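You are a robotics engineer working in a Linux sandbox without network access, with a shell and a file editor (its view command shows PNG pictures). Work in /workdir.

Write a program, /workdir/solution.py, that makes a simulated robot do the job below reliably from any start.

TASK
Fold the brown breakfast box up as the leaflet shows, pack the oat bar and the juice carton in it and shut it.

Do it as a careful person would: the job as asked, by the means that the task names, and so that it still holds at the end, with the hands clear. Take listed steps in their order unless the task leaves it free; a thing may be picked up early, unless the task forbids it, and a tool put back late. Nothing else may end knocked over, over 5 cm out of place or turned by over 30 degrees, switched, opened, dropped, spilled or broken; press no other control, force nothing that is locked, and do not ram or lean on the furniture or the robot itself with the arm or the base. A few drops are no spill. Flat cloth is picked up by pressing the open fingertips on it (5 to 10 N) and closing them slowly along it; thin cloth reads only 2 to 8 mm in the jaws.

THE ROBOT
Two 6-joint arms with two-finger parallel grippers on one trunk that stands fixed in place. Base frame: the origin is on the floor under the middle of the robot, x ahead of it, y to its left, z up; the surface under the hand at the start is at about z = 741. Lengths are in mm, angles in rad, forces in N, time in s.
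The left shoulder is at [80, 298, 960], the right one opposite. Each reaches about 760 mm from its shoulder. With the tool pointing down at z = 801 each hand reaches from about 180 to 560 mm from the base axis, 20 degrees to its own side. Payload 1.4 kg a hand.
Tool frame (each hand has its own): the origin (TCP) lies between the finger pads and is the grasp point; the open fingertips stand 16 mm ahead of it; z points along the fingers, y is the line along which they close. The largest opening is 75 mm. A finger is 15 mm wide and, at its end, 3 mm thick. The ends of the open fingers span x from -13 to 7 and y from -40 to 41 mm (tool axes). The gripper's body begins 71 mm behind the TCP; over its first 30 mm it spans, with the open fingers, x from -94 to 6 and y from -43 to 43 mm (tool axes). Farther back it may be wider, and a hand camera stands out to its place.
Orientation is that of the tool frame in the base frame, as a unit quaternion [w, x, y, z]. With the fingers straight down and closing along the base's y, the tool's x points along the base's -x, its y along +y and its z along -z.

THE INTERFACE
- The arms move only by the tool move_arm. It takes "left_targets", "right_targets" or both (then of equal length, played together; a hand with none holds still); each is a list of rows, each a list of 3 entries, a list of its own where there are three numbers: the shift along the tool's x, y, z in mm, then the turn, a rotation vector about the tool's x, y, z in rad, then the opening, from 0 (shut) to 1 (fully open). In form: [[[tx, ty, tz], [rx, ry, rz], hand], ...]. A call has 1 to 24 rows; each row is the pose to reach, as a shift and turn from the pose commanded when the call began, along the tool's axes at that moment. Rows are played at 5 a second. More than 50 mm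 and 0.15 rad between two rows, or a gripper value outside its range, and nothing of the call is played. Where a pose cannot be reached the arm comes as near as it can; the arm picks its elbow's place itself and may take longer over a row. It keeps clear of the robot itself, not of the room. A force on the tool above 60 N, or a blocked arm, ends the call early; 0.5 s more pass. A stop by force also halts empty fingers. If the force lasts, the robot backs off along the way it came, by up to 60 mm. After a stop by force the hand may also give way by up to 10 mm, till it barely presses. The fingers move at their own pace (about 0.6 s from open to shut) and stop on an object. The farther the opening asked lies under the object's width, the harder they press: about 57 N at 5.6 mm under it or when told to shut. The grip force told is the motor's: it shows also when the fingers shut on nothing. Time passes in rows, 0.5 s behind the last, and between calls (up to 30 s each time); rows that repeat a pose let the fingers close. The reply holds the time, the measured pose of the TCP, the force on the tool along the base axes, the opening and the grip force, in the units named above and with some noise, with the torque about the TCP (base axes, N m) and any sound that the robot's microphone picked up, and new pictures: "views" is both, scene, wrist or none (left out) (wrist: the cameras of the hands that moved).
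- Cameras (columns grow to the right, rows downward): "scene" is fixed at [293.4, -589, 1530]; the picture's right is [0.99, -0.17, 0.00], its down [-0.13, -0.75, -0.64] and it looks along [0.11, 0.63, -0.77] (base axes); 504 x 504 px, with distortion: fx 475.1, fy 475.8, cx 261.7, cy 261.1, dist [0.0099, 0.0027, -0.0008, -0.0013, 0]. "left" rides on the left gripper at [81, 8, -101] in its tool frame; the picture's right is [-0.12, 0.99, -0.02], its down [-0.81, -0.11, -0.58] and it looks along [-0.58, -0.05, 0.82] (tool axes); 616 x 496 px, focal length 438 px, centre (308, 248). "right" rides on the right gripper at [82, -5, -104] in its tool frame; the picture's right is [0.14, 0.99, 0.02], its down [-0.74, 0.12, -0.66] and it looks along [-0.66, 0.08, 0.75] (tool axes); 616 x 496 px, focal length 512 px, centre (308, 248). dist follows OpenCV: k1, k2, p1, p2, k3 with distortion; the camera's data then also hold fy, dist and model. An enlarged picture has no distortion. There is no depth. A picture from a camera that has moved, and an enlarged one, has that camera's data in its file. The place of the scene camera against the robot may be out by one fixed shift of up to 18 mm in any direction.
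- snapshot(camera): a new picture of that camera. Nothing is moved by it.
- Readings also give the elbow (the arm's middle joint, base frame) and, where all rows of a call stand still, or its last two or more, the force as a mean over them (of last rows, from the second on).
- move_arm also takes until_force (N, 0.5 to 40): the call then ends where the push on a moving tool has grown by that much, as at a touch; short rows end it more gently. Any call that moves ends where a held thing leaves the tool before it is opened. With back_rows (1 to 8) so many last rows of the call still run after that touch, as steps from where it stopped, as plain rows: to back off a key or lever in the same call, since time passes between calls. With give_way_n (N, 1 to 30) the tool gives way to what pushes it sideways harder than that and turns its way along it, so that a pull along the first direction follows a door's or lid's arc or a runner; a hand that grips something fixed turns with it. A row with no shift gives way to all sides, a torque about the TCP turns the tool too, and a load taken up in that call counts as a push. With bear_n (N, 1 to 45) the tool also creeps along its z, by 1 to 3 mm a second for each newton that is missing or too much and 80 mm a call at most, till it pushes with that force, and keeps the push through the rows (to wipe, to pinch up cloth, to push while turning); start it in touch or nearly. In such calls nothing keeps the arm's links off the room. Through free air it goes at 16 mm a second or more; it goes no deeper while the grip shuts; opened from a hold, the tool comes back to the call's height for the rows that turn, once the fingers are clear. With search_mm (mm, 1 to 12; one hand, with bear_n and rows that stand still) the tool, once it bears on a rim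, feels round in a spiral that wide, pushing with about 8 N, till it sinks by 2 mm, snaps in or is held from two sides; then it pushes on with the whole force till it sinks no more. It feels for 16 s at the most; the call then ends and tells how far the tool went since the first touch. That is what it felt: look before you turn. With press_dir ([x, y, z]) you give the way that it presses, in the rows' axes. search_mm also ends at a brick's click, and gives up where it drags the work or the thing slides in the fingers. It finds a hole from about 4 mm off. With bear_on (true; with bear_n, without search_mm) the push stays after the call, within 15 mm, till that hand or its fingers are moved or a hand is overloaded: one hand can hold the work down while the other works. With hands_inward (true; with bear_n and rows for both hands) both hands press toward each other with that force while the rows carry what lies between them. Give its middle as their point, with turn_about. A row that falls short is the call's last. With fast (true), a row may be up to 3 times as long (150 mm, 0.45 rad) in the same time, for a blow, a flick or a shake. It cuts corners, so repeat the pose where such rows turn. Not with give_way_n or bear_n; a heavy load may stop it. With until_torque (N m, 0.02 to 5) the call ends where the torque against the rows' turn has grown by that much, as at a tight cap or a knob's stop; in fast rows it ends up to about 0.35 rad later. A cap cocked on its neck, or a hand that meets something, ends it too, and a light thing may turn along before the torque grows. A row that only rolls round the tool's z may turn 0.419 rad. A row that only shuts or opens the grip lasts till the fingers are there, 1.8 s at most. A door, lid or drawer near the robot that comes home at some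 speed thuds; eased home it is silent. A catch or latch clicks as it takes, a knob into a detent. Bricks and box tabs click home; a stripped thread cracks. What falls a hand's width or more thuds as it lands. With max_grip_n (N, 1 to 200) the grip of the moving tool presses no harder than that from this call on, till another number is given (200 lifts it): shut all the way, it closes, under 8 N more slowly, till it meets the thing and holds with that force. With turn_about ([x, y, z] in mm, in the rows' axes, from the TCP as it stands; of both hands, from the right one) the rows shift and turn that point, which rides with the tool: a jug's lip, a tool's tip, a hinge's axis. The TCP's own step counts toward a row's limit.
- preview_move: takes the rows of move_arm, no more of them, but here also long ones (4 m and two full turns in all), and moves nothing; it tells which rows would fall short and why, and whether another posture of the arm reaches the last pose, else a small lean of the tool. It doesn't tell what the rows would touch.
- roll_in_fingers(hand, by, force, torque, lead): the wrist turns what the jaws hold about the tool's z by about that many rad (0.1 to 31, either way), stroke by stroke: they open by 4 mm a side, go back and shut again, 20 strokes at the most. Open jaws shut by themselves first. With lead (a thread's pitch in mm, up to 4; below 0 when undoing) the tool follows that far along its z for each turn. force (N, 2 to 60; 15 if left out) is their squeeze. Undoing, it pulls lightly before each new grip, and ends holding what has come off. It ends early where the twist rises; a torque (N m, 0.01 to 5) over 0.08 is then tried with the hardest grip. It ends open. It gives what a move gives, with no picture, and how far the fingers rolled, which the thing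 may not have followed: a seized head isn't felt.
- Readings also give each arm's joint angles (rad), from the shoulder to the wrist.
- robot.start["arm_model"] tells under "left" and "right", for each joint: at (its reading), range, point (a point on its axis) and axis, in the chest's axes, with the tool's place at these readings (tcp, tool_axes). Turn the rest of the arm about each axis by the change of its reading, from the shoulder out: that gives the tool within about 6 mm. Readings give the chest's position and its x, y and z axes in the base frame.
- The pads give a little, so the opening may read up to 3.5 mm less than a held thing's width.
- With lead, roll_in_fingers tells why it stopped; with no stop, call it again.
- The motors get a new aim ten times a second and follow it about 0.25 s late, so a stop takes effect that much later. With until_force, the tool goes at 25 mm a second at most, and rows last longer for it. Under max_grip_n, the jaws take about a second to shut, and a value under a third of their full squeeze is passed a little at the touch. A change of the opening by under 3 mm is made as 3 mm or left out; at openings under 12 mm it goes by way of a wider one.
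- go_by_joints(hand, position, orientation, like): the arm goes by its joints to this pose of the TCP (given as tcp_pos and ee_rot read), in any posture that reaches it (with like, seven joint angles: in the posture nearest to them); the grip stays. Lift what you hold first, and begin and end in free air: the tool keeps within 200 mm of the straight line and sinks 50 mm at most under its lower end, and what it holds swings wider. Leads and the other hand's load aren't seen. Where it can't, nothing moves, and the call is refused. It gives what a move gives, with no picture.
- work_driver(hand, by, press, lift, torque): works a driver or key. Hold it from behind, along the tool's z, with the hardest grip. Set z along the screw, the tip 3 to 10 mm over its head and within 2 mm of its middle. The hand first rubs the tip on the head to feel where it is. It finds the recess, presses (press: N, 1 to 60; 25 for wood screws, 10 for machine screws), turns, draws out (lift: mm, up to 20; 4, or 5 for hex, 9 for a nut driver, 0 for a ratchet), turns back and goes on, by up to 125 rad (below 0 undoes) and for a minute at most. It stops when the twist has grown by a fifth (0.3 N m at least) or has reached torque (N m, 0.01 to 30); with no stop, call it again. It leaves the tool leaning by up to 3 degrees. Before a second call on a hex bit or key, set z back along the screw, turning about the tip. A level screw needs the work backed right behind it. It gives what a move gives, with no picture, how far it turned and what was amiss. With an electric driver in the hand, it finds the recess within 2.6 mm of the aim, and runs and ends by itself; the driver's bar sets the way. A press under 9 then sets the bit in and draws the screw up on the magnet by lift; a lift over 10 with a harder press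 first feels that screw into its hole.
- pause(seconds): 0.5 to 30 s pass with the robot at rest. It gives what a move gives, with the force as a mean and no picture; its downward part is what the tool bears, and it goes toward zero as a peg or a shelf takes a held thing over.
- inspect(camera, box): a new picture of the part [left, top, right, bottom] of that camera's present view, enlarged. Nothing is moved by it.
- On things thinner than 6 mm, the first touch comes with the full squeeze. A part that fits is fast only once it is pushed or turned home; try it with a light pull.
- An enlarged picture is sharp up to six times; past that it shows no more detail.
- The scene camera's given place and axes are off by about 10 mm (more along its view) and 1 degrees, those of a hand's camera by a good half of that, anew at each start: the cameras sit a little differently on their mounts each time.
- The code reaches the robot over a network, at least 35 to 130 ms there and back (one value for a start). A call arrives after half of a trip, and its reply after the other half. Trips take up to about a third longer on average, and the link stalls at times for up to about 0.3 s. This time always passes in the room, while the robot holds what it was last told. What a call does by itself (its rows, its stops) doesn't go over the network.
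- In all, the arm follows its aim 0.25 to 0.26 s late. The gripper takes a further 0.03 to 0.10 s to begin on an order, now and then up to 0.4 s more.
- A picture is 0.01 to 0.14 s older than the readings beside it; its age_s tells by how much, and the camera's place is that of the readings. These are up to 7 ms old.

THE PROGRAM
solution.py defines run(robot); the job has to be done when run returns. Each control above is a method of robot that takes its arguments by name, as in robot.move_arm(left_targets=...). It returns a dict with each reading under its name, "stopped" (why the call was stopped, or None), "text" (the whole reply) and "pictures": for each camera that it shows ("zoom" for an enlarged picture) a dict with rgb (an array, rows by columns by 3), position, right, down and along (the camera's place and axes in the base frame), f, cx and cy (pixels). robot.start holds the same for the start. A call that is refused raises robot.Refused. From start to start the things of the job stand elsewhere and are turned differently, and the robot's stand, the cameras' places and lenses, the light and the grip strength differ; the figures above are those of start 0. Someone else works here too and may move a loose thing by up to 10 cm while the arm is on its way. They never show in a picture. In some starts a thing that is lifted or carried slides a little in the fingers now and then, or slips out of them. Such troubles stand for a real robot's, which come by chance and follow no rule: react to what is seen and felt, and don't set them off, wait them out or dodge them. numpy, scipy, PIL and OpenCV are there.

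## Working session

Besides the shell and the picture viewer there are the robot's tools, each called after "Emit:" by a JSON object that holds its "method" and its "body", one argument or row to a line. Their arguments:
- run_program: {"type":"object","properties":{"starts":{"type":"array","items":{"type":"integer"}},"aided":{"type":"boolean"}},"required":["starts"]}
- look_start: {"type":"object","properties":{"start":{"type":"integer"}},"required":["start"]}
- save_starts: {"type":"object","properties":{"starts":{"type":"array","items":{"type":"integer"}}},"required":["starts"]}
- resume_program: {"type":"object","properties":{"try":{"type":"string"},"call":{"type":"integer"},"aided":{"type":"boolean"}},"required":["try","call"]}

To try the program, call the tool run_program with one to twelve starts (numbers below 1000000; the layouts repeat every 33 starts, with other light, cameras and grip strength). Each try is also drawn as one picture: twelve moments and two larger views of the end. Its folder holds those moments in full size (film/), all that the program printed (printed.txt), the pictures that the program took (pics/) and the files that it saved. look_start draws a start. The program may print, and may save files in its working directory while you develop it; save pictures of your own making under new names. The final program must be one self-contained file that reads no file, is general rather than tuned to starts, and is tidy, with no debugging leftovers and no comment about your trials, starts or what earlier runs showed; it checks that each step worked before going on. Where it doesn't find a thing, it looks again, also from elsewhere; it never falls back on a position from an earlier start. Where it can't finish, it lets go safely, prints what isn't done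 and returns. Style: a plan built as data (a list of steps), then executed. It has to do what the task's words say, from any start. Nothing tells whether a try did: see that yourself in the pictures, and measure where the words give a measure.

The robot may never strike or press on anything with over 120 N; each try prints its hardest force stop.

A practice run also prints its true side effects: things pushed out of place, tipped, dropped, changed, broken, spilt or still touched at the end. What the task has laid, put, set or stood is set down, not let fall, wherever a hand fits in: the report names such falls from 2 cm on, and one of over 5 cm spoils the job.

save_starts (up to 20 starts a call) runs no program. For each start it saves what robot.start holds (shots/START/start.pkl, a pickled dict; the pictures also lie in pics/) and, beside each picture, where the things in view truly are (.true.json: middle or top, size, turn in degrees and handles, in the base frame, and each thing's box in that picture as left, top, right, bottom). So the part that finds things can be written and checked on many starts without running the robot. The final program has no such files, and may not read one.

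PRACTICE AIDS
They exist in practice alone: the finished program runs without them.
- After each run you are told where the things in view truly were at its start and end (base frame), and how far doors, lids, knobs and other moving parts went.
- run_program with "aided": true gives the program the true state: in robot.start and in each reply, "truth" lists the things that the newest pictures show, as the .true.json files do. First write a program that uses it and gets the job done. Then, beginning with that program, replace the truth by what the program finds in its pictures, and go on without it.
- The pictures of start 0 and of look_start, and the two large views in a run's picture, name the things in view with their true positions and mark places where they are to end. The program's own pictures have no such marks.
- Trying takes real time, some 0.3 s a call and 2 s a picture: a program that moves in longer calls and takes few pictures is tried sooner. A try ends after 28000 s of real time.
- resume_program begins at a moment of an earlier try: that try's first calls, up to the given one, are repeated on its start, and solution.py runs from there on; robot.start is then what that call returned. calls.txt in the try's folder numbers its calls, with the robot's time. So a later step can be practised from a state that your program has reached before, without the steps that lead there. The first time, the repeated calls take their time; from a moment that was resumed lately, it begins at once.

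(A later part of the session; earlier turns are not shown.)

```bash
cd /workdir && cat src/f_job.py src/g_prepare.py src/h_walls.py
```

```text
# ----------------------------------------------------------------------------------- the job

ON_TABLE = (8, 8, 1, .3, .3, 2)  # how far a box that stands on the table may be off


class Job:
    """The robot, what it knows of the things, and the moves and looks that the steps are made of."""

    def __init__(self, robot):
        self.rig = Rig(robot)
        self.arms = self.rig.arms
        self.cameras = {side: Camera(arm, robot.start["pictures"][arm.name]) for side, arm in self.arms.items()}
        self.items = breakfast()
        self.box = None
        self.holder = None  # the side whose hand holds the box
        self.creased = set()  # the panels that no longer spring back onto the table
        self.level = 755.  # the table is no higher than this, till it has been seen
        self.near, self.far = 300., 640.  # between these the table is known to be there, and free of the leaflet's stand

    def blocks(self):
        table = Block(shift(500, 0, self.level - 50), np.array([400, 900, 50]))
        stand = Block(shift(self.far + 20, 0, self.level) @ ry(20) @ shift(50, 0, 200), np.array([50, 450, 200]))
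        things = [item.block() for item in self.items.values() if item.pose is not None]
        return [table, stand] + things + (self.box.blocks() if self.box else [])

    def stand_at(self, x, y, angle):
        return shift(x, y, self.level) @ rz(angle)

    def bearing(self, side, point):
        """The direction from a point to an arm's shoulder."""
        x, y = self.arms[side].shoulder[:2] - point[:2]
        return np.degrees(np.arctan2(y, x))

    def fly(self, side, pose, opening=None):
        self.rig.travel(self.arms[side], pose, self.blocks(), opening)

    def reach(self, side, pose, opening=None):
        """Goes through free air to a pose in the box frame."""
        self.fly(side, self.box.pose @ pose, opening)

    def rest(self, side):
        self.fly(side, shift(290, -390 * side, 950) @ aim(180), FULL)

    def go(self, side, *path, **options):
        """Goes straight through waypoints in the box frame."""
        self.together({side: path}, **options)

    def together(self, paths, frame=None, **options):
        frame = self.box.pose if frame is None else frame
        self.rig.move({self.arms[side]: path for side, path in paths.items()}, frame, **options)

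    def pinch(self, *sides):
        """Shuts the fingers on card."""
        self.together({side: [At(opening=0)] for side in sides}, dwell=3, max_grip_n=200)
        self.check_pinch(*sides)

    def check_pinch(self, *sides):
        for side in sides:
            if self.arms[side].width < 1.3:
                raise Trouble(f"the {NAMES[side]} hand does not hold the card")

    def let_go(self, side, opening=25, back=70):
        """Unloads a hand, opens it and draws it back along its fingers."""
        self.go(side, At(), At(opening=opening), dwell=2)
        if self.holder == side:
            self.holder = None
        self.go(side, self.arms[side].goal @ shift(z=-back), frame=BASE, speed=80, max_grip_n=200)

    def view(self, side):
        name = NAMES[side]
        picture = self.rig.call("snapshot", camera=name)["pictures"][name]
        return View(self.cameras[side], picture, self.arms[-side])

    def face(self, side, point, swing=0, lean_toward=0, lean=0, distance=300):
        """Aims a camera at a point, from as near to the given way as the arm can.

        The swing and the lean's direction count from the bearing of the shoulder.
        """
        arm, bearing = self.arms[side], self.bearing(side, point)
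        router = Router(arm, self.arms[-side], self.blocks(), FULL)
        for ease, more in ((1, 0), (.85, 0), (.85, 10), (.6, 10), (.6, -15), (.4, 20), (0, 25), (0, 40)):
            orientation = aim(bearing + side * swing * ease, bearing + side * lean_toward * ease, lean + more)
            pose = self.cameras[side].tip_to_see(point, orientation, distance)
            q = arm.solve(pose)
            if q is not None and q[1] > -.4 and .45 < q[2] < 2.8 and router.gaps(q[None]).min() > 25:
                self.fly(side, pose, FULL)
                return True
        return False

    def look(self, side, point, creases=None, loose=ON_TABLE, **ways):
        """Finds the box anew, aiming a camera at a point of it. `creases` tells how far each may be off."""
        return self.refit(self.views_of(side, point, **ways), creases, loose)

    def refit(self, views, creases=None, loose=ON_TABLE):
        """Fits the box as it is believed to be, and tries other angles for the creases that are in doubt."""
        def merit(fit):
            surprise = sum(abs(fit.box.angles[name] - self.box.angles[name]) / spread for name, spread in creases.items())
            sunk = max(0, self.level - 5 - min(block.pose[2, 3] for block in fit.box.blocks()))
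            return cover.score(fit.box) + .15 * fit.agrees.sum() - .3 * (~fit.agrees).sum() - surprise - 20 * sunk

        creases, cover = creases or {}, Cover(views, self.level)
        fit = Fit(self.box, views, loose, creases)
        if fit.support() < .6:
            fit = max(fit, Fit(cover.search(self.box), views, loose, creases), key=merit)
        for name, spread in creases.items():
            if spread > 5 and (fit.support(name) < .8 or fit.doubt(name) > 3):
                starts = [Box(fit.box.pose, {**fit.box.angles, name: self.box.angles[name] + step * spread})
                          for step in (-4.5, -3, -1.5, 1.5, 3, 4.5)]
                fit = max(fit, *(Fit(start, views, loose, creases) for start in starts), key=merit)
        return self.adopt(fit)

    def adopt(self, fit):
        if fit.support() < .5:
            raise Trouble("the box does not look as expected")
        self.box.pose = fit.box.pose
        self.box.angles.update(fit.box.angles)
        return fit

    def free_sides(self):
        return [side for side in NAMES if side != self.holder]

    def free_hands(self, keep=None):
        """Takes the hands, but for the one to keep, off whatever they touch."""
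        for side, arm in self.arms.items():
            arm.halt()
            if side == keep and 1.3 < arm.width < 11:
                self.go(side, At(opening=0, force=-Z))
            elif self.box and arm.goal[2, 3] < self.level + 280:
                for back in (60, 25, 0):
                    with suppress(Trouble):
                        self.let_go(side, min(arm.width + 14, FULL), back)
                        break

    def recover(self, creases):
        """Gets ready to try a step again: frees the hands and sees how the box and some creases stand."""
        self.free_hands(self.holder)
        for side in self.free_sides():
            self.rest(side)
        if self.box:
            middles = [block.pose[:3, 3] for name, block in zip(PANELS, Box(BASE, self.box.angles).blocks()) if name in creases]
            views = [view for side in self.free_sides()
                     for view in self.views_of(side, np.mean([(40 * side, 0, 40), *middles], 0))]
            self.refit(views, dict.fromkeys(creases, 15), (15, 15, 1, .5, .5, 5))

    def views_of(self, side, point, ways=((0, 0, 15), (55, 20, 15))):
        """Views of a point of the box from several ways."""
        return [self.view(side) for way in ways if self.face(side, apply(self.box.pose, point), *way)] or [self.view(side)]


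# ------------------------------------------------------------------------------ getting ready

# For the right hand: where its camera stands and which way it looks.
SURVEY = [(350, -220, -85), (250, -350, -10), (230, -150, 15), (300, -300, 80)]
# For the right hand: the offset of the point looked at, swing, way of the lean, lean, distance.
TOUR = [(90, 0, 90, 35, 40, 290), (90, 0, 60, 70, 20, 340), (90, 0, 90, 0, 50, 290), (0, 0, 80, 0, 30, 320),
        (0, -110, 60, -70, 50, 280), (60, 0, 90, -70, 50, 280), (0, -60, 0, -30, 10, 330), (60, 0, -90, -70, 20, 300),
        (60, 0, -90, 0, 0, 320), (90, 0, -90, 0, 40, 290), (0, -110, -90, 35, 50, 280), (0, -110, -30, 70, 50, 330),
        (0, 40, -90, 70, 55, 280)]

# For the right hand: where a thing may wait, the best place first.
ASIDE = [(585, -335), (500, -370), (400, -370), (520, -440), (400, -480)]


def survey(job, side):
    views = []
    for x, y, way in SURVEY:
        job.fly(side, shift(x + 80 * cos(way), side * (y + 80 * sin(way)), 975) @ aim(180 + side * way, 180, 3), FULL)
        views.append(job.view(side))
    job.rest(side)
    return views


def learn_the_place(job):
    """Finds the flat blank and the two things, and calibrates both arms on the blank."""
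    for side in sorted(NAMES, key=lambda side: side * job.arms[side].goal[1, 3]):
        job.rest(side)
    views = {side: survey(job, side) for side in NAMES}
    for side, camera in job.cameras.items():
        camera.learn_white(views[side])
    rough, _ = find_flat(views[1] + views[-1], shift(380, 0, 740), 280, range(-180, 180, 4))
    calibration = Calibration(list(job.cameras.values()), rough)
    middle = apply(rough, (0, 40, 0))
    for side, camera in job.cameras.items():
        for dx, dy, *way in TOUR:
            point = np.clip(middle[0], 370, 410) + dx, side * (np.clip(side * middle[1] - 60, -150, 30) + dy), 740
            if job.face(side, np.array(point), *way):
                views[side].append(job.view(side))
                calibration.add(views[side][-1])
        job.rest(side)
        camera.arm.learn_lag(views[side])
    if min(map(calibration.agreeing, job.cameras.values())) < 7:
        raise Trouble("the views of the blank do not agree")
    job.box, job.level = Box(calibration.place), calibration.place[2, 3]
    job.near, job.far = apply(job.box.pose, RIM_POINT)[:, 0].min() + 10, max(farthest(job.box.pose) + 8, 630)
    for arm in job.arms.values():
        arm.goal = arm.base @ arm.tool(arm.true_joints(arm.wanted)) @ TIP
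    for view in views[1] + views[-1]:
        view.pose = view.camera.pose(view)
    for item in job.items.values():
        guess_item(job, item, views[1] + views[-1])


def farthest(pose):
    return apply(pose, RIM_POINT)[:, 0].max()


def guess_item(job, item, views):
    """Takes the place that the most views agree on."""
    spots = [spot for view in views if (spot := item.spot(view, job.level))]
    if spots:
        def backing(spot):
            return sum(merit * max(0, 1 - norm(place - spot[1]) / 70) for merit, place, _ in spots)
        item.pose = shift(*max(spots, key=backing)[1])
    return bool(spots)


def side_of(job, item):
    return 1 if item.pose[1, 3] < job.box.pose[1, 3] else -1


def find_item(job, item):
    """Measures a thing from close by, and looks round for it if it is not there."""
    for _ in range(4):
        error = np.inf
        if item.pose is not None:
            side = side_of(job, item)
            views = [job.view(side) for swing in (55, -55) if job.face(side, item.pose[:3, 3], swing, distance=290)]
            error = item.measure(views, job.level)
        if error < 2.5:
            return
        if np.isinf(error):
            for side in job.free_sides():
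                job.rest(side)
            guess_item(job, item, [view for side in job.free_sides() for view in survey(job, side)])
    raise Trouble(f"the {item.name} is not to be found")


def grip_pose(item, flip, lean, slant=0):
    """The fingertips' pose in a thing's own frame, for a grip across its middle."""
    orientation = rz(flip) @ rx(slant) @ aim(0, 0, lean)
    height = 6.5 + .1 * lean + item.size[1] / 2 * abs(sin(slant))
    along = orientation[:3, 2]
    return shift(*(0, 0, item.size[2] / 2) + along * (height - item.size[2] / 2) / along[2]) @ orientation


def take(job, item, grip):
    """Grips a thing. Gives up, with the hand above it, if it has been moved meanwhile."""
    side, before = side_of(job, item), item.pose
    arm, opening = job.arms[side], min(item.size[1] + 24, FULL)
    job.fly(side, before @ grip @ shift(z=-45), opening)
    if not item.seen_at(before, job.view(side), 6):
        return False
    job.go(side, grip, frame=before, speed=50)
    job.rig.settle(arm)
    job.go(side, At(opening=0), dwell=7, max_grip_n=item.grip)
    if not holds(job, side, item):
        job.let_go(side, opening, 45)
        return False
    return True


def holds(job, side, item):
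    return -8 < job.arms[side].width - item.size[1] < 14


def place_aside(job, side):
    """The best place beside the blank that it does not sweep over on its way to lying square."""
    places = [job.stand_at(x, y * side, job.bearing(side, (x, y * side))) for x, y in ASIDE]
    if job.box.angles["back wall"] > 45:
        return places[0]
    card = np.vstack([apply(stage, RIM_POINT) for stage in squaring(job, np.linspace(0, 1, 12))])
    return max(places, key=lambda place: min((abs(apply(inv(place), card)[:, :2]) - (60, 26)).max(1).min(), 15))


def is_aside(job, item):
    place = place_aside(job, side_of(job, item))
    return apart(place, item.pose)[0] < 25 and abs(wrap(heading(item.pose) - heading(place), 180)) < 25


def way_aside(job, item, side):
    """A grip, and the places and height by which it takes a thing aside or, failing that, nearer to hand.

    A thing that can only be gripped askew is not lifted, but slid.
    """
    arm, options = job.arms[side], []
    router = Router(arm, job.arms[-side], job.blocks()[1:2], FULL)
    for flip, lean, slant in itertools.product((0, 180), (-22, -10, 5, 15, 22, 28, 35), (0, 7, -7, 14, -14, 21, -21)):
        grip, handy = grip_pose(item, flip, lean, slant), job.stand_at(440, -300 * side, 180 - flip)
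        distance, angle = apart(item.pose, handy)
        goals = [(40, blend(item.pose, handy, 1 / max(1, distance / 110, angle / 60)))]
        goals += [(0, place_aside(job, side) @ rz(-flip))] * (abs(slant) < 10)
        for cost, goal in goals:
            places = [blend(item.pose, goal, share) for share in np.linspace(0, 1, 6)]
            postures = [arm.solve(place @ grip @ shift(z=-back)) for place in places for back in (0, 50)]
            if all(q is not None and q[2] > .45 for q in postures):
                room = router.gaps(np.array(postures)).min()
                cost += 2 * abs(slant) + abs(lean - 12) / 3 + max(0, 20 - room)
                options += [(cost, grip, places, 12 * (abs(slant) < 10))] * bool(room > 0)
    if not options:
        raise Trouble(f"the {item.name} is out of reach")
    return min(options, key=lambda option: option[0])[1:]


def put_aside(job, name):
    """Moves a thing, just above the table, to where it is out of the way and easy to take."""
    item = job.items[name]
    for _ in range(7):
        find_item(job, item)
        side = side_of(job, item)
        if is_aside(job, item):
            return
        grip, places, lift = way_aside(job, item, side)
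        if take(job, item, grip):
            carried = [At(place @ shift(z=lift) @ grip, force=(0, 0, item.weight * bool(lift))) for place in places]
            job.go(side, carried[0], *carried, frame=BASE, speed=80)
            job.go(side, places[-1] @ grip, frame=BASE, speed=30)
            job.let_go(side, FULL, 50)
            item.pose = places[-1]
    raise Trouble(f"the {name} is still in the way")


# Where a fingertip can move the blank: x, y, the way that it pushes, and how far off that way it can push.
TOP_SEATS = [(x, y, 0, 120) for y, row in ((-95, (-70, 0, 70)), (0, (-215, -140, 140, 215)), (100, (-70, 0, 70)),
                                           (205, (-120, 0, 120)), (290, (0,))) for x in row]
RIM_SEATS = [(side * x, y, 90 + side * (way - 90), spread) for side in NAMES for x, y, way, spread in (
    (70, -139, 90, 18), (171, -105, 180, 18), (171, -72, 135, 58), (232, -65, 92, 18), (254, 0, 180, 18),
    (232, 65, -92, 18), (171, 72, -135, 58), (161, 215, 180, 18), (96, 264, -145, 50), (50, 332, -90, 18))]


def look_at_blank(job):
    views = [job.view(side) for side in NAMES
             if job.face(side, apply(job.box.pose, (0, 40, 0)) - (0, 100 * side, 0), distance=320)]
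    rough, _ = find_flat(views, job.box.pose, 140, range(-40, 41, 4))
    job.adopt(Fit(Box(job.stand_at(*rough[:2, 3], heading(rough))), views, (8, 8, .01, .01, .01, 3), idle=.5))


def squaring(job, shares):
    """Poses of the blank on its way to lying square before the robot, clear of the leaflet's stand."""
    stages = [blend(job.box.pose, job.stand_at(min(job.far - 330, 325), 10, -91), share) for share in shares]
    limit = max(job.far, farthest(job.box.pose))
    return [shift(min(0, limit - farthest(stage))) @ stage for stage in stages]


def square_blank(job):
    """Slides the blank till it lies before the robot with its lid pointing away.

    Two fingertips press on top of it. Where they slip on the card, they push on its rim instead.
    """
    def travelled(start, end):
        return (apply(end, RIM_POINT) - apply(start, RIM_POINT)).ravel()

    look_at_blank(job)
    on_top, overshoot = True, 1.1
    for attempt in range(12):
        distance, angle = apart(*squaring(job, (0, 1)))
        if distance < 10 + attempt and angle < 2.5 + attempt / 3:
            return
        stages = squaring(job, np.linspace(0, min(overshoot, 40 / max(angle, 1), 170 / distance), 6))
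        paths = slide_paths(job, stages, on_top)
        job.rest(-1)
        for side, path in paths.items():
            job.fly(side, path[0], 0)
        job.box = Box(stages[4])
        job.together(paths, frame=BASE, speed=55)
        look_at_blank(job)
        meant, made = travelled(stages[0], stages[-1]), travelled(stages[0], job.box.pose)
        followed = made @ meant / (meant @ meant)
        if followed < .4 and abs(meant).max() > 35:
            on_top, overshoot = not on_top, 1.1
        else:
            overshoot = 1 / np.clip(followed, .5, 1)
    raise Trouble("the blank does not slide into place")


def slide_paths(job, stages, on_top):
    """For both hands, waypoints that set a fingertip on or beside the blank, take it through the stages and leave it.

    Of the pairs of seats within reach, it takes the one that best overcomes the table's friction.
    """
    def wrench(point, force):
        (x, y, _), (fx, fy, _) = np.subtract(point, middle), force
        return fx, fy, (x * fy - y * fx) / radius

    def track(side, x, y, way, spread):
        def pose(stage, back=0, up=0):
            return shift(*apply(stage @ shift(x, y) @ rz(way), (-back, 0, height + up))) @ aim(yaw, bearing, lean)

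        arm, points = job.arms[side], np.array([apply(stage, (x, y, 0)) for stage in stages])
        bearing, lean = job.bearing(side, points[2]), np.interp(norm(points - arm.shoulder, axis=1).max(), (380, 520), (0, 20))
        yaw = bearing + 65 * side
        if not on_top:  # fingers that lie along a slit of the rim wedge in it
            yaw += np.clip(wrap(heading(stages[3]) + 90 - yaw, 180), -45, 45)
        poses = [pose(stages[0], run_up), *map(pose, stages)]
        postures = [arm.solve(each, SLACK) for each in poses]
        if any(q is None for q in postures) or points[:, 0].min() < job.near:
            return None
        if Router(arm, job.arms[-side], obstacles, 0).gaps(np.array(postures))[:, :-1].min() < 25:
            return None
        drags = unit(np.diff(np.vstack([2 * points[0] - points[1], points]), axis=0))
        inward = drags @ apply(rz(bearing), X)  # friction lifts a finger that is drawn in, and presses down one that is pushed out
        presses = np.full(len(drags), 7) if on_top else 1.7 + inward
        sliding = [At(each, force=pull * drag - press * Z) for each, drag, press in zip(poses[1:], drags, presses)]
        path = [pose(stages[0], run_up, 25), poses[0], At(poses[0], force=-presses[0] * Z), *sliding, sliding[-1],
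                At(poses[-1], force=-presses[-1] * Z), pose(stages[-1], run_up), pose(stages[-1], run_up, 28)]
        strain = max(norm(point[:2] - (400, stage[1, 3] * .6 - 190 * side)) for point, stage in zip(points, stages))
        pushes = [wrench((x, y, 0), apply(rz(way + off), X)) for off in (-spread, 0, spread)]
        return path, strain + 150 * (not on_top) * max(0, -inward.min()), pushes, arm.balls(np.array(postures), 0)

    def cost(pair):
        _, strains, pushes, (right, left) = zip(*pair)
        gap = (norm(right[:, :, None] - left[:, None], axis=-1) - BALLS[:, 4:5] - BALLS[:, 4]).min()
        lack = np.mean([nnls(np.vstack(pushes).T, need)[1] for need in needs])
        return sum(strains) + 100 * max(0, 55 - gap) + 2500 * lack

    seats, height, run_up, pull = (TOP_SEATS, 5, 0, 3.2) if on_top else (RIM_SEATS, 2, 18, 2)
    middle, radius, obstacles = np.array([0, 65, 0]), 150, job.blocks()[1:-len(PANELS)]
    steps = [inv(before) @ after for before, after in zip(stages[::2], stages[1::2])]
    needs = [unit(apply(step, middle) - middle + radius * rotvec(step)) for step in steps]
    pairs = list(itertools.product(*(filter(None, [track(side, *seat) for seat in seats]) for side in NAMES)))
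    if not pairs:
        raise Trouble("the blank is out of reach")
    return {side: path for side, (path, *_) in zip(NAMES, min(pairs, key=cost))}


# ------------------------------------------------------------------- the front and back walls

def one_finger(point, orientation, toward, opening, force=(0, 0, 0)):
    """The waypoint that puts one fingertip at a point: of the two, the one that lies toward a direction."""
    jaw = np.sign(orientation[:3, 1] @ toward)
    return At(shift(*point) @ orientation @ shift(y=-jaw * opening / 2), opening, force)


def edge_grip(x, y, wrist, camera):
    """A pinch on the flat blank, with the wrist and the camera toward two bearings at right angles."""
    return shift(x, y, THICK / 2) @ aim(camera, wrist, 90)


def tilted(side, angle):
    """Lifts one side of the box by turning it about the floor's other side."""
    return about((-108 * side, 0, 0), ry(-angle * side))


def flick_ear(job, push):
    """Lifts the right back ear off the table, by pushing a fingertip on its edge and drawing it up."""
    def at(point, force=(0, 0, 0)):
        return one_finger(point, aim(-90, 0, 10), X, 50, force)

    edge = np.array([167, 96, 0.])
    job.reach(1, at(edge + (5, 0, 30)).pose, 50)
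    job.go(1, at(edge + (5, 0, 6)), at(edge + 4 * X, -1.5 * Z), *[at(edge, (-push, 0, up)) for up in (-2.5, -1, 0, 1)],
           speed=30)
    folds = [swung("right back ear", 0, angle) for angle in (12, 24, 36, 48, 60)]
    job.go(1, *[at(apply(fold, edge), fold[:3, :3] @ (-push, 0, 1)) for fold in folds],
           at(edge + (-15, 0, 55)), at(edge + (10, 0, 70)), speed=60)
    job.box.angles["right back ear"] = 20


def take_back_ear(job):
    """Pinches the right back ear while the left hand holds the blank down. Gives the grip on the flat wall."""
    ear, angles = "right back ear", job.box.angles
    pin = shift(-40, 15, THICK) @ aim(200, 200, 20)
    job.reach(-1, shift(z=25) @ pin, FULL)
    job.go(-1, pin, At(force=-4 * Z), speed=60)
    for push in (5.5, 7, 8.5, 6.5, 8):
        if angles[ear] < 14 and angles["back wall"] < 15:
            job.go(-1, At(force=-4 * push * Z))
            flick_ear(job, push)
            job.look(1, (110, 60, 0), {ear: 15}, ways=[(-50, 0, 25)])
    if angles[ear] < 14 and angles["back wall"] < 15:
        raise Trouble("the ear does not come off the table")

    orientation, wall = aim(-90, 0, 45) @ ry(16), swung("back wall", angles["back wall"])
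    points = [((185, 103, 35), 36), ((180, 103, 7), 36), ((148, 103, 7), 36)]
    points += [(apply(swung(ear, 0, angle), (105 + out, 103, 0)), opening)
               for out, angle, opening in ((42, 25, 36), (38, 45, 30), (16, 45, 20), (16, 45, 12))]
    path = [one_finger(point, orientation, X, opening) for point, opening in points]
    grip = shift(*apply(swung(ear, 0, 45), (121, 103, THICK / 2))) @ orientation
    job.reach(1, wall @ path[0].pose, 36)
    job.go(1, *path, At(grip, 0), frame=job.box.pose @ wall, speed=80, dwell=3)
    job.go(-1, At(), shift(z=40) @ pin)
    angles[ear] = 45
    job.check_pinch(1)
    return grip


def raise_back_wall(job):
    """The right hand draws the back wall up by its ear; the left takes it over and keeps it upright."""
    def hold(angle, out=0):
        return swung("back wall", angle) @ edge_grip(-93, 123, 148, 58) @ shift(z=-out)

    job.look(1, (60, 40, 0), {"back wall": 3, "right back ear": 3})
    grip = take_back_ear(job)
    job.reach(-1, shift(-260, -30, 110) @ aim(-110))
    job.go(1, *[swung("back wall", angle) @ grip for angle in np.linspace(job.box.angles["back wall"], 73, 7)])
    job.box.angles["back wall"], job.box.pose = 71, job.stand_at(360, -25, -81)
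    job.go(1, swung("back wall", 73) @ grip, speed=60)
    job.look(-1, (-70, 60, 30), {"back wall": 6, "lid": 2}, loose=(12, 12, 2, 2, 1, 4))

    angle = job.box.angles["back wall"]
    job.reach(-1, hold(angle, 80), 40)
    job.go(-1, hold(angle))
    job.pinch(-1)
    job.holder = -1
    job.let_go(1)
    job.together({-1: [hold(between) for between in np.linspace(angle, 94, 4)],
                  1: [shift(260, 0, 120) @ aim(-60, -20, 35)]})
    job.box.pose = job.stand_at(475, -15, -86)
    job.box.angles.update({"back wall": 94, "right back ear": 22})
    job.go(-1, hold(94), speed=50)
    job.arms[-1].insist(1)
    job.go(-1, hold(94), At(force=-Z))
    job.look(1, (60, 0, 30), {"back wall": 3, "right back ear": 8})
    if job.box.angles["back wall"] < 85:
        raise Trouble("the back wall is not upright")


def raise_front_wall(job):
    """The left hand tips the box, so that the right can pinch the front ear and draw the wall up by it."""
    def grip(wall, ear, out=0):
        return swung("right front ear", wall, ear) @ edge_grip(127, -102.5, -42, -132) @ shift(z=-out)

    held, tilt, start = inv(job.box.pose) @ job.arms[-1].goal, tilted(1, 8), job.box.angles["front wall"]
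    if start > 35:
        return
    scoop = grip(start, 40)
    job.reach(1, tilt @ shift(60, 0, 30) @ scoop, 50)
    job.together({-1: [tilt @ held], 1: [At(), tilt @ shift(50, 0, -14) @ scoop]})
    job.go(1, tilt @ shift(8, 0, -14) @ scoop, At(tilt @ shift(z=-6) @ scoop, 24), At(tilt @ scoop, 0), speed=50, dwell=3)
    job.together({-1: [At(held, force=-2 * Z)], 1: [grip(start, 52)]}, speed=60)
    job.check_pinch(1, -1)
    job.go(1, *[At(grip(wall, np.interp(wall, (0, 40, 80, 105), (52, 35, -10, -5))), force=-2 * Z)
                for wall in np.linspace(start, 105, 8)])
    job.go(1, grip(80, 0), grip(60, 5), speed=80)
    job.let_go(1)
    job.box.angles.update({"front wall": 52, "right front ear": 0})
    job.look(1, (60, -30, 30), {"front wall": 10, "right front ear": 12})
    if job.box.angles["front wall"] < 35:
        raise Trouble("the front wall did not come up")


def crease_front_wall(job):
    """Presses the front wall far over, so that it stands upright when it has sprung back."""
    def pose(y, z, lean):
        return shift(-35, y, z) @ ry(12) @ aim(0, -90, lean)

    def on_wall(angle):
        return pose(*apply(swung("front wall", angle), (0, -122.5, -1.5))[1:], np.interp(angle, (40, 140), (25, 12)))

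    def push(angle):
        return np.interp(angle, (50, 90, 138, 142, 150), (0, 3.5, 6, 10, 20)) * apply(rx(-min(angle, 150)), Z)

    def press(angles, speed):
        job.together({1: [At(on_wall(angle), force=push(angle)) for angle in angles],
                      -1: [At(force=(0, min(0, .5 - push(angle) @ (0, 1, .4 * (angle > 90))), -1)) for angle in angles]},
                     speed=speed)

    job.reach(1, pose(-135, 100, 15), 0)
    job.go(1, pose(-130, 25, 22))
    press((55, 65, 78, 90, 100, 110, 120, 130, 138), 60)
    press((142, 150, 160), 40)
    job.rig.call("pause", seconds=15)
    press((130, 115), 50)
    job.together({1: [on_wall(angle) for angle in (100, 85, 70, 60)] + [pose(-110, 120, 15)], -1: [At(force=-Z)]}, speed=50)
    job.box.angles.update({"front wall": 89, "right front ear": -14, "left front ear": -18})
    job.look(1, (60, -30, 30), {"front wall": 7, "right front ear": 10, "left front ear": 5, "back wall": 2})
    if job.box.angles["front wall"] < 72:
        raise Trouble("the front wall does not stay upright")


def lean_back_wall(job, angle):
    """Sets the back wall to an angle, if the left hand holds it."""
    if job.holder == -1:
        held = inv(job.box.pose) @ job.arms[-1].goal
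        job.go(-1, At(swung("back wall", angle - job.box.angles["back wall"]) @ held, force=-3 * Z), speed=20, dwell=2)
        job.box.angles["back wall"] = angle
```

```bash
cd /workdir && cat src/i_sides.py src/j_pack.py src/k_lid.py src/z_plan.py
```

```text
# ------------------------------------------------------------------- the ears and side walls

ENDS = {1: "back", -1: "front"}
# For the right hand, with the ear at 0, 45, 100 and 145 degrees: camera's side, way of the lean, lean.
EAR_AIMS = {1: [(-115, -14, 54), (-115, -8, 49), (-130, -30, 47), (-135, -60, 42)],
            -1: [(-150, -75, 22), (-135, -37, 42), (-130, -20, 42), (-130, -10, 42)]}


def fold_ear(job, side, end):
    """Sweeps an ear far into the box with the shut fingers, so that it springs back to about square."""
    def at(angle, out=41, up=20):
        point = apply(swung(ear, angles[wall], angle), (side * (105 + out), end * (66.5 + up), -2.5))
        way = [np.interp(angle, (0, 45, 100, 145), column) for column in zip(*EAR_AIMS[end])]
        return shift(*point) @ mirrored(side, aim(*way))

    wall, ear, angles = f"{ENDS[end]} wall", f"{NAMES[side]} {ENDS[end]} ear", job.box.angles
    lean_back_wall(job, 86)  # keeps its ear off the floor and the lid's wing clear of the side wall
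    start = angles[ear]
    if end > 0:
        approach = [at(start, 100, 70), at(start - 20, 95, 30), at(start - 35, 45)]
    else:
        approach = [at(start - 35, 55, 100), at(start - 35, 55)]
    job.reach(side, approach[0], 0)
    job.go(side, *approach)
    job.go(side, *map(at, np.linspace(start - 10, 147, 9)), speed=70)
    job.rig.call("pause", seconds=10)
    job.go(side, *map(at, np.linspace(130, 55, 5)), shift(45 * side, 0, 65) @ at(55), speed=80)
    angles[ear] = 81
    job.look(side, (80 * side, 0, 30), {ear: 12, "front wall": 7, "back wall": 2})
    if angles[ear] < 55:
        raise Trouble("the ear does not stay folded")


def side_wall_finger(side, x, y, z, lean, back, opening, force=(0, 0, 0)):
    """A waypoint for the finger that faces the middle of the box, given as for the right hand."""
    at = one_finger((x, y, z), ry(lean) @ rx(back) @ aim(-90), -X, opening)
    return At(mirrored(side, at.pose), opening, np.multiply(force, (side, 1, 1)))


def rolling(side, inner, down=0, clear=0):
    """A waypoint with one fingertip on the inner wall, and the other by the middle of the upright outer wall."""
    top = min(.85 * inner, 88)
    x, y, z = apply(swung("right inner wall", 90, top, inner - top), (min(210 + inner / 4, 231), 15, -1.5))
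    across = 109.5 + np.interp(inner, (70, 90, 120), (11, 8, 0)) - x
    up = max(z - 42 + max(inner - 105, 0) / 4, 0)
    lean = np.degrees(np.arctan2(up, across))
    return side_wall_finger(side, x + clear, y, z, lean, 38, min(np.hypot(across, up), FULL), (-min(down / 2, 1.2), 0, -down))


def raise_side_wall(job, side):
    """Scoops a side wall off the table and stands it up. Leaves the open fingers astride its top."""
    def under(x, z, lean):
        return side_wall_finger(side, x, 0, z, lean, 25, 0)

    def raising(outer, inner, opening=0):
        fold = swung("right inner wall", outer, inner / 2, inner / 2)
        return side_wall_finger(side, *apply(fold, (224, 15, -1.5)), 56, 38, opening, outer / 55 * fold[:3, 2])

    outer, held = f"{NAMES[side]} outer wall", inv(job.box.pose) @ job.arms[-side].goal
    holding_down = At(tilted(side, -1) @ held, force=-6 * Z)
    if outer in job.creased:
        job.reach(side, rolling(side, 50, clear=125).pose, FULL)
        job.together({-side: [holding_down], side: [rolling(side, 50, clear=20)]}, speed=50)
    else:
        job.rig.clicks = 0  # the wall's two tabs may click home at any moment from here on
        job.reach(side, under(275, 60, 45).pose, 0)
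        job.together({-side: [tilted(side, 7) @ held], side: [At(), under(268, 10, 52)]})
        job.go(side, under(232, 10, 52), speed=60)
        job.together({-side: [holding_down], side: [under(225, 30, 55)]}, speed=60)
        job.go(side, *map(raising, (20, 40, 60, 78, 90), (35, 30, 20, 12, 15)), speed=80)
        if job.arms[side].off_goal() > 18:
            job.go(side, raising(60, 0).pose, raising(25, 0).pose, speed=80)
            raise Trouble("the side wall does not come up")
        job.go(side, *[raising(90, 15 + .3 * opening, opening) for opening in (0, 9, 18, 27, 36, 44, 52, 60, 68)], speed=60)
    job.box.angles.update({outer: 45, f"{NAMES[side]} wall top": 30})
    job.creased.add(outer)


def roll_side_wall(job, side):
    """Rolls the inner part of a side wall over the ears and draws it in between the fingers."""
    arm = job.arms[side]
    raise_side_wall(job, side)
    for clear in (0, 7, 14):  # the outer fingertip may catch on the wall's top
        job.go(side, *[rolling(side, inner, inner / 30, clear) for inner in (50, 50, 70, 90)],
               rolling(side, 105, 3.5), speed=45, dwell=1)
        if arm.off_goal() < 14:
            break
    job.go(side, *[rolling(side, *stage) for stage in ((120, 3.5), (135, 3), (147, 2.4))], speed=40, dwell=1)
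    if arm.off_goal() > 20:
        raise Trouble("the inner wall does not roll in")
    for squeezed in (97, 99, 100, 100):  # the tabs scrape over the floor for the last centimetre
        job.go(side, *[side_wall_finger(side, x, 15, z, 0, 38, 110 - x, (0, 0, -2))
                       for x, z in ((78, 26), (82, 18), (82, 17), (88, 17), (92, 17), (squeezed, 17))], speed=25, dwell=3)
        if arm.width < 14.5:
            break
    else:
        raise Trouble("the inner wall does not come home")
    name = NAMES[side]
    job.box.angles.update({f"{name} {part}": 90 for part in ("outer wall", "wall top", "inner wall", "front ear", "back ear")})
    job.box.angles["front wall"] = 88.5
    lean_back_wall(job, 88)
    seat_tabs(job, side)


def seat_tabs(job, side):
    """Presses the wall's top down with the palm while the fingers guide the tabs to their slots."""
    def at(z, opening, down=0):
        return At(mirrored(side, shift(104.5, 24, z) @ rx(46) @ aim(-90)), opening, -down * Z)

    job.go(side, At(opening=20), at(32, 20), at(21, 20), at(21, 20, 8), speed=25)
    for opening, push in ((7.5, 14), (6.5, 14), (8, 16), (5.5, 16), (7, 20), (5, 20), (8.5, 24), (7, 24), (6, 24)):
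        job.go(side, at(21, opening, push - 4), *[at(21, opening, push)] * 10)
        job.go(side, at(21, 14, push), dwell=6)
        if job.rig.clicks >= 2:
            break
    job.go(side, at(21, None), at(21, 24), At(), at(110, 24), speed=80)
    job.look(side, (60 * side, 0, 30))
    if job.rig.clicks < 2:
        raise Trouble("the tabs did not click")


def hold_side_wall(job, side, x, y, angle):
    """Takes the box over by a finished side wall and sets it at a place."""
    grip = shift(105 * side, -5, 35) @ rx(39) @ aim(-90)
    if job.holder != side:
        job.reach(side, grip @ shift(z=-70), 30)
        job.go(side, grip)
        job.pinch(side)
        if job.holder:
            job.let_go(-side, 30, 90)
        job.holder = side
    job.rest(-side)
    job.box.pose = job.stand_at(x, y, angle)
    job.go(side, At(grip, force=-2 * Z), At(), At(), At(opening=22), speed=40, dwell=2)
    job.rig.settle(job.arms[side])
    job.pinch(side)
    job.go(side, At(force=-2 * Z))
    job.look(-side, (-70 * side, 0, 30), {"back wall": 2})


# ----------------------------------------------------------------------------------- packing

def look_inside(job, side, item):
    """Finds the box anew. Gives the place in it where a thing shows, if it does."""
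    def own_points(view):
        """The points of the thing's colour that are not part of another thing's print."""
        own = item.seen_in(job.box, view)[:, :2]
        others = np.vstack([other.seen_in(job.box, view)[:, :2] for other in job.items.values() if other is not item])
        return own[(norm(own[:, None] - others, axis=-1) > 12).all(1)]

    steep, views = job.views_of(side, (-40 * side, 0, 20), [(0, 0, 0, 240)]), job.views_of(side, (0, 0, 20))
    job.refit(views)
    points = max(map(own_points, steep + views), key=len)
    return shift(*(points.min(0) + points.max(0)) / 2, THICK) if len(points) > 24 else None


def carry(job, side, item, way):
    """Takes a gripped thing along a way in the box frame. Where the arm is stopped, it brings the thing back."""
    arm = job.arms[side]
    try:
        job.go(side, *[At(pose, force=item.weight * Z) for pose in way], speed=70)
        if not holds(job, side, item):
            raise Slip(f"the {item.name} has slipped")
    except Trouble:
        if holds(job, side, item):
            arm.halt()
            nearest = np.argmin([apart(arm.goal, job.box.pose @ pose)[0] for pose in way])
            job.go(side, *way[nearest::-1], speed=50)
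        raise
    finally:
        item.pose = job.stand_at(*arm.goal[:2, 3], heading(arm.goal))


def pack(job, name, y, roll):
    """Lays a thing lengthwise in the box, at its own hand's end, while the other hand holds the box.

    The thing goes in rolled toward the front by `roll`, which keeps the hand off the open lid.
    """
    def at(x, y, z, roll=0):
        return shift(side * x, y, z + item.size[1] / 2 * abs(sin(roll))) @ rx(roll) @ rz(90 - 90 * side - flip) @ grip

    item = job.items[name]
    side = side_of(job, item)
    arm = job.arms[side]
    hold_side_wall(job, -side, 450, 90 * side, -90 - 25 * side)
    if apart(item.pose, job.box.pose)[0] < 220 and (place := look_inside(job, side, item)) is not None:
        item.pose = job.box.pose @ place
        return
    put_aside(job, name)
    flip = 180 * (cos(heading(item.pose) - job.bearing(side, item.pose[:3, 3])) < 0)
    grip, x = grip_pose(item, flip, 20), min(91 - item.size[0] / 2, 36)
    if not take(job, item, grip):
        raise Trouble(f"the {name} was not taken")

    start = inv(job.box.pose) @ arm.goal
    carry(job, side, item, [start, shift(z=15) @ start, at(270, 50, 20), at(250, -15, 30), at(190, -15, 90, roll),
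                            *[at(x, 0, 90, roll)] * 2, at(x, 0, 70, roll), at(x, y, 20, roll)])
    job.rig.settle(arm)
    job.go(side, at(x, y, THICK, roll), speed=30)
    job.go(side, At(opening=arm.width + 9), dwell=3)
    job.go(side, shift(z=20) @ arm.goal @ shift(z=-70), frame=BASE, speed=60, max_grip_n=200)
    if look_inside(job, side, item) is None:
        raise Trouble(f"the {name} does not show in the box")


def push_back(job, name):
    """Pushes a packed thing to the back wall, to make room before it."""
    def at(y, z):
        return shift(x, y, z) @ rx(np.interp(y, (-20, 25), (0, 12))) @ mirrored(side, aim(0, 0, 20))

    item, side = job.items[name], job.free_sides()[0]
    x, before = np.clip((inv(job.box.pose) @ item.pose)[:2, 3] - (0, 42), (-45, -52), (45, -20))
    job.reach(side, at(before, 90), 0)
    job.go(side, at(before, 10), speed=80)
    job.rig.settle(job.arms[side])
    job.go(side, At(at(60 - item.size[1], 10), force=.7 * Y), speed=50, dwell=3)
    job.go(side, at(-5, 12), at(-20, 90), speed=80)
    place = look_inside(job, side, item)
    if place is None or place[1, 3] < 25:
        raise Trouble(f"the {name} is not at the back wall")


# ----------------------------------------------------------------------------------- the lid

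def fold_flap(job):
    """Pinches the tuck flap on the upright lid and bends it forward."""
    def grip(flap, out=0):
        upright = shift(30, 66.5, 240) @ aim(0, 0, 50) @ shift(z=-out)
        return swung("flap", angles["back wall"], angles["lid"], flap) @ inv(swung("flap", 90)) @ upright

    angles = job.box.angles
    hold_side_wall(job, -1, 450, 110, -115)
    job.look(1, (60, 66, 170), {"lid": 3, "flap": 4}, ways=[(0, 0, 45)])
    job.reach(1, grip(angles["flap"], 70), 50)
    job.go(1, grip(angles["flap"]))
    job.pinch(1)
    job.go(1, *map(grip, np.linspace(angles["flap"], 92, 7)), speed=80)
    job.rig.call("pause", seconds=3)
    job.go(1, *map(grip, (75, 60, 45)), speed=80)
    job.let_go(1)
    angles["flap"] = 42
    job.look(1, (60, 50, 170), {"lid": 3, "flap": 10}, ways=[(0, 0, 45)])
    if angles["flap"] < 25:
        raise Trouble("the flap is not folded")


def fold_wings(job):
    """Both hands fold the wings and lower the lid till they are between the side walls; one then presses it on."""
    def grip(side, lid, wing, out=0):
        fold = swung(wings[side], angles["back wall"], lid, wing)
        return fold @ mirrored(side, edge_grip(146, 214, 47, -43)) @ shift(z=-out)

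    def both(lid, wing, push=(0, 0)):
        """Takes the lid and both wings from where they are to these angles."""
        stages = {side: np.linspace((angles["lid"], angles[name], push[0]), (lid, wing, push[1]), 5)
                  for side, name in wings.items()}
        job.together({side: [At(grip(side, *stage[:2]), force=-stage[2] * Z) for stage in stages[side]]
                      for side in NAMES}, speed=70)
        angles.update({"lid": lid, **dict.fromkeys(wings.values(), wing)})

    def leaving(side):
        return [At(), At(opening=14), At(), At(), grip(side, 38, 88, 35), shift(45 * side, 0, 20) @ grip(side, 33, 75, 35)]

    def on_flap(lid, push=0, off=0):
        point = apply(swung("flap", angles["back wall"], lid, angles["flap"]), (35, 281, -2 - off))
        return At(shift(*point) @ aim(-60, -30, 35), 0, -push * Z)

    angles, wings = job.box.angles, {side: f"{name} wing" for side, name in NAMES.items()}
    views = [view for side in NAMES for view in job.views_of(side, (70 * side, 66, 110), [(0, 0, 30)])]
    job.refit(views, dict.fromkeys(("lid", "flap", *wings.values()), 3))
    for side, name in wings.items():
        job.reach(side, grip(side, angles["lid"], angles[name], 70), 40)
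    job.together({side: [grip(side, angles["lid"], angles[name])] for side, name in wings.items()})
    job.pinch(*NAMES)
    both(angles["lid"], 50)
    job.box.pose = job.stand_at(452, 10, -89)
    both(angles["lid"], 93)
    both(34, 93, (2, 4.5))
    both(40, 91, (4.5, 5))
    job.check_pinch(*NAMES)
    angles.update({"lid": 38, **dict.fromkeys(wings.values(), 88)})
    job.together({1: leaving(1), -1: [At(force=-6 * Z)]}, speed=80)
    job.reach(1, on_flap(38, off=35).pose, 0)
    angs(job, 1, ("lid", "flap", "rw", "lw"))
    job.go(1, on_flap(38), speed=50)
    job.together({-1: leaving(-1), 1: [on_flap(42, 4)]}, speed=80)
    angs(job, 1, ("lid", "flap", "rw", "lw"))
    job.go(1, *[on_flap(angle, 3) for angle in (47, 51, 55)], speed=40)
    job.rig.call("pause", seconds=8)
    angs(job, 1, ("lid", "flap", "rw", "lw"))
    job.go(1, on_flap(52, 1), on_flap(45), on_flap(40, off=30), speed=40)
    angs(job, 1, ('lid', 'flap', 'rw', 'lw'))
    angles["lid"] = 42
    look_at_lid(job, dict.fromkeys(wings.values(), 10))
    if angles["lid"] < 27 or min(angles[name] for name in wings.values()) < 45:
        raise Trouble("the wings are not between the side walls")
    angles.update(dict.fromkeys(wings.values(), 88))


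def look_at_lid(job, creases=()):
    views = [view for side in NAMES for view in job.views_of(side, (20 * side, -10, 70))]
    return job.refit(views, {"lid": 10, "flap": 15, **dict(creases)})


def flap_is_in(job):
    _, y, z = apply(folded(job.box.angles)["flap"], (0, 328, 0))
    return job.box.angles["lid"] > 80 or y > -76 and z < 66


def lift_lid(job):
    """Raises a lid whose flap has come down before the front wall, with a fingertip under its corner."""
    def under(lid, out=0):
        point = apply(swung("lid", angles["back wall"], lid), (80, 263, 22))
        return shift(*point) @ aim(180, 0, 75) @ shift(z=-out)

    angles = job.box.angles
    job.reach(1, under(angles["lid"], 60), 0)
    job.go(1, under(angles["lid"], 22), speed=50)
    job.rig.settle(job.arms[1])
    job.go(1, *map(under, np.linspace(angles["lid"], 34, 6)), under(36, 60), speed=40)
    angles["lid"] = 42
    look_at_lid(job)
    if angles["lid"] > 56:
        raise Trouble("the lid does not come up again")


def tuck_flap(job):
    """One finger bends the flap under the half-shut lid; the other then takes the lid down with it.

    The left hand backs the box meanwhile.
    """
    def on_flap(lid, flap, push=0):
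        point = apply(swung("flap", angles["back wall"], lid, flap), (10, 301, 0))
        opening = np.interp(flap, (90, 120), (FULL, 56))
        return one_finger(point, rx(8) @ aim(0, 0, 27), -Y, opening, push * unit((10, 66.5, 70) - point))

    def on_lid(lid, tilt, opening, push, down):
        point = apply(swung("lid", angles["back wall"], lid), (10, 220, 0))
        return one_finger(point, rx(tilt) @ aim(0, 0, 27), Y, opening, push * Y - down * Z)

    def behind(y, out=0):
        return shift(10, y, 50) @ aim(190, 185, 61) @ shift(z=-out)

    def press(at):
        job.together({1: [at], -1: [At(force=-at.force * Y)]}, speed=50, dwell=1)
        for arm in job.arms.values():
            arm.insist()
        angs(job, 1, ("lid", "flap"))

    angles = job.box.angles
    if flap_is_in(job):
        return
    if angles["lid"] > 53:
        lift_lid(job)
    lid, flap = angles["lid"], angles["flap"]
    job.reach(-1, behind(96, 60), 0)
    job.go(-1, behind(96), behind(82), speed=50)
    job.reach(1, shift(0, -10, 35) @ on_flap(lid, flap).pose, FULL)
    for angle, bend in zip(np.linspace(lid, 46, 7), np.linspace(flap, 118, 7)):
        press(on_flap(angle, bend, min((bend - flap) / 10, 5)))
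    for stage in ((49, 8, 45, 4, 4), (56, 15, 44, 2, 5.5), (63, 22, 44, 1, 6), (70, 27, 44, 1, 6.5), (71, 27, 44, 1, 6.5)):
        press(on_lid(*stage))
    for stage in ((72, 21, 52, 0, 6.5), (75, 10, 66, 0, 6.5), (83, 5, FULL, 0, 8), (90, 5, FULL, 0, 10)):
        press(on_lid(*stage))
    for arm in job.arms.values():
        arm.relax()
    job.together({1: [At(), shift(z=60) @ on_lid(90, 5, FULL, 0, 0).pose], -1: [behind(96), behind(96, 60)]}, speed=80)
    angles.update({"lid": 86, "flap": 93})
    look_at_lid(job)
    if not flap_is_in(job):
        raise Trouble("the flap is not in the box")


def press_lid(job):
    def on_lid(lid, push=0, off=0):
        point = apply(swung("lid", angles["back wall"], lid), (0, 250, -2.5 - off))
        return At(shift(*point) @ rx(15) @ aim(-90), 60, -push * Z)

    angles = job.box.angles
    tuck_flap(job)
    job.rest(-1)
    job.reach(1, on_lid(angles["lid"], off=30).pose, 60)
    job.go(1, *map(on_lid, np.linspace(angles["lid"], 91, 4), (0, 2, 3, 4)), on_lid(91, 12), speed=35)
    job.rig.call("pause", seconds=10)
    job.go(1, on_lid(91), on_lid(91, off=60))
    angles.update({"lid": 90, "flap": 90})
    look_at_lid(job)
    if angles["lid"] <= 80:
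        raise Trouble("the lid does not stay shut")


def set_box_down(job):
    hold_side_wall(job, -1, 410, 0, -90)
    job.let_go(-1, 30, 90)


# ---------------------------------------------------------------------------------- the plan

# `creases` names those that may stand at any angle when the step has gone wrong.
Step = namedtuple("Step", "title action arguments creases", defaults=((), ()))

PLAN = [
    Step("find the things and calibrate", learn_the_place),
    Step("put the oat bar aside", put_aside, ["oat bar"]),
    Step("put the juice carton aside", put_aside, ["juice carton"]),
    Step("square the blank", square_blank),
    Step("lay the oat bar ready", put_aside, ["oat bar"]),
    Step("lay the juice carton ready", put_aside, ["juice carton"]),
    Step("raise the back wall", raise_back_wall, [], ["back wall", "right back ear"]),
    Step("raise the front wall", raise_front_wall, [], ["front wall", "right front ear"]),
    Step("crease the front wall", crease_front_wall, [], ["front wall"]),
    Step("fold the right back ear in", fold_ear, [1, 1], ["right back ear"]),
    Step("fold the right front ear in", fold_ear, [1, -1], ["right front ear"]),
    Step("roll the right side wall over its ears", roll_side_wall, [1], ["right outer wall", "right wall top"]),
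    Step("take the box by its right wall", hold_side_wall, [1, 425, 0, -90]),
    Step("fold the left back ear in", fold_ear, [-1, 1], ["left back ear"]),
    Step("fold the left front ear in", fold_ear, [-1, -1], ["left front ear"]),
    Step("roll the left side wall over its ears", roll_side_wall, [-1], ["left outer wall", "left wall top"]),
    Step("pack the oat bar", pack, ["oat bar", 22, 14]),
    Step("push the oat bar to the back", push_back, ["oat bar"]),
    Step("pack the juice carton", pack, ["juice carton", -17, -4]),
    Step("fold the tuck flap", fold_flap, [], ["flap"]),
    Step("set the box down", set_box_down),
    Step("fold the wings into the box", fold_wings, [], ["lid", "right wing", "left wing"]),
    Step("tuck the flap in", tuck_flap, [], ["lid", "flap"]),
    Step("press the lid shut", press_lid, [], ["lid"]),
]
TRIES = 3


def carry_out(job, step):
    for attempt in range(1, TRIES + 1):
        try:
            if attempt > 1:
                job.recover(step.creases)
            return step.action(job, *step.arguments)
        except Trouble as trouble:
            print(f"Could not {step.title} (attempt {attempt}): {trouble}.")
    raise Trouble(f"could not {step.title}")


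def run(robot):
    job = Job(robot)
    for number, step in enumerate(PLAN):
        try:
            carry_out(job, step)
        except Trouble:
            print("Not done: " + "; ".join(rest.title for rest in PLAN[number:]) + ".")
            job.free_hands()
            break
    else:
        print("The box is folded, packed and shut.")
    for side in NAMES:
        with suppress(Trouble):
            job.rest(side)
```

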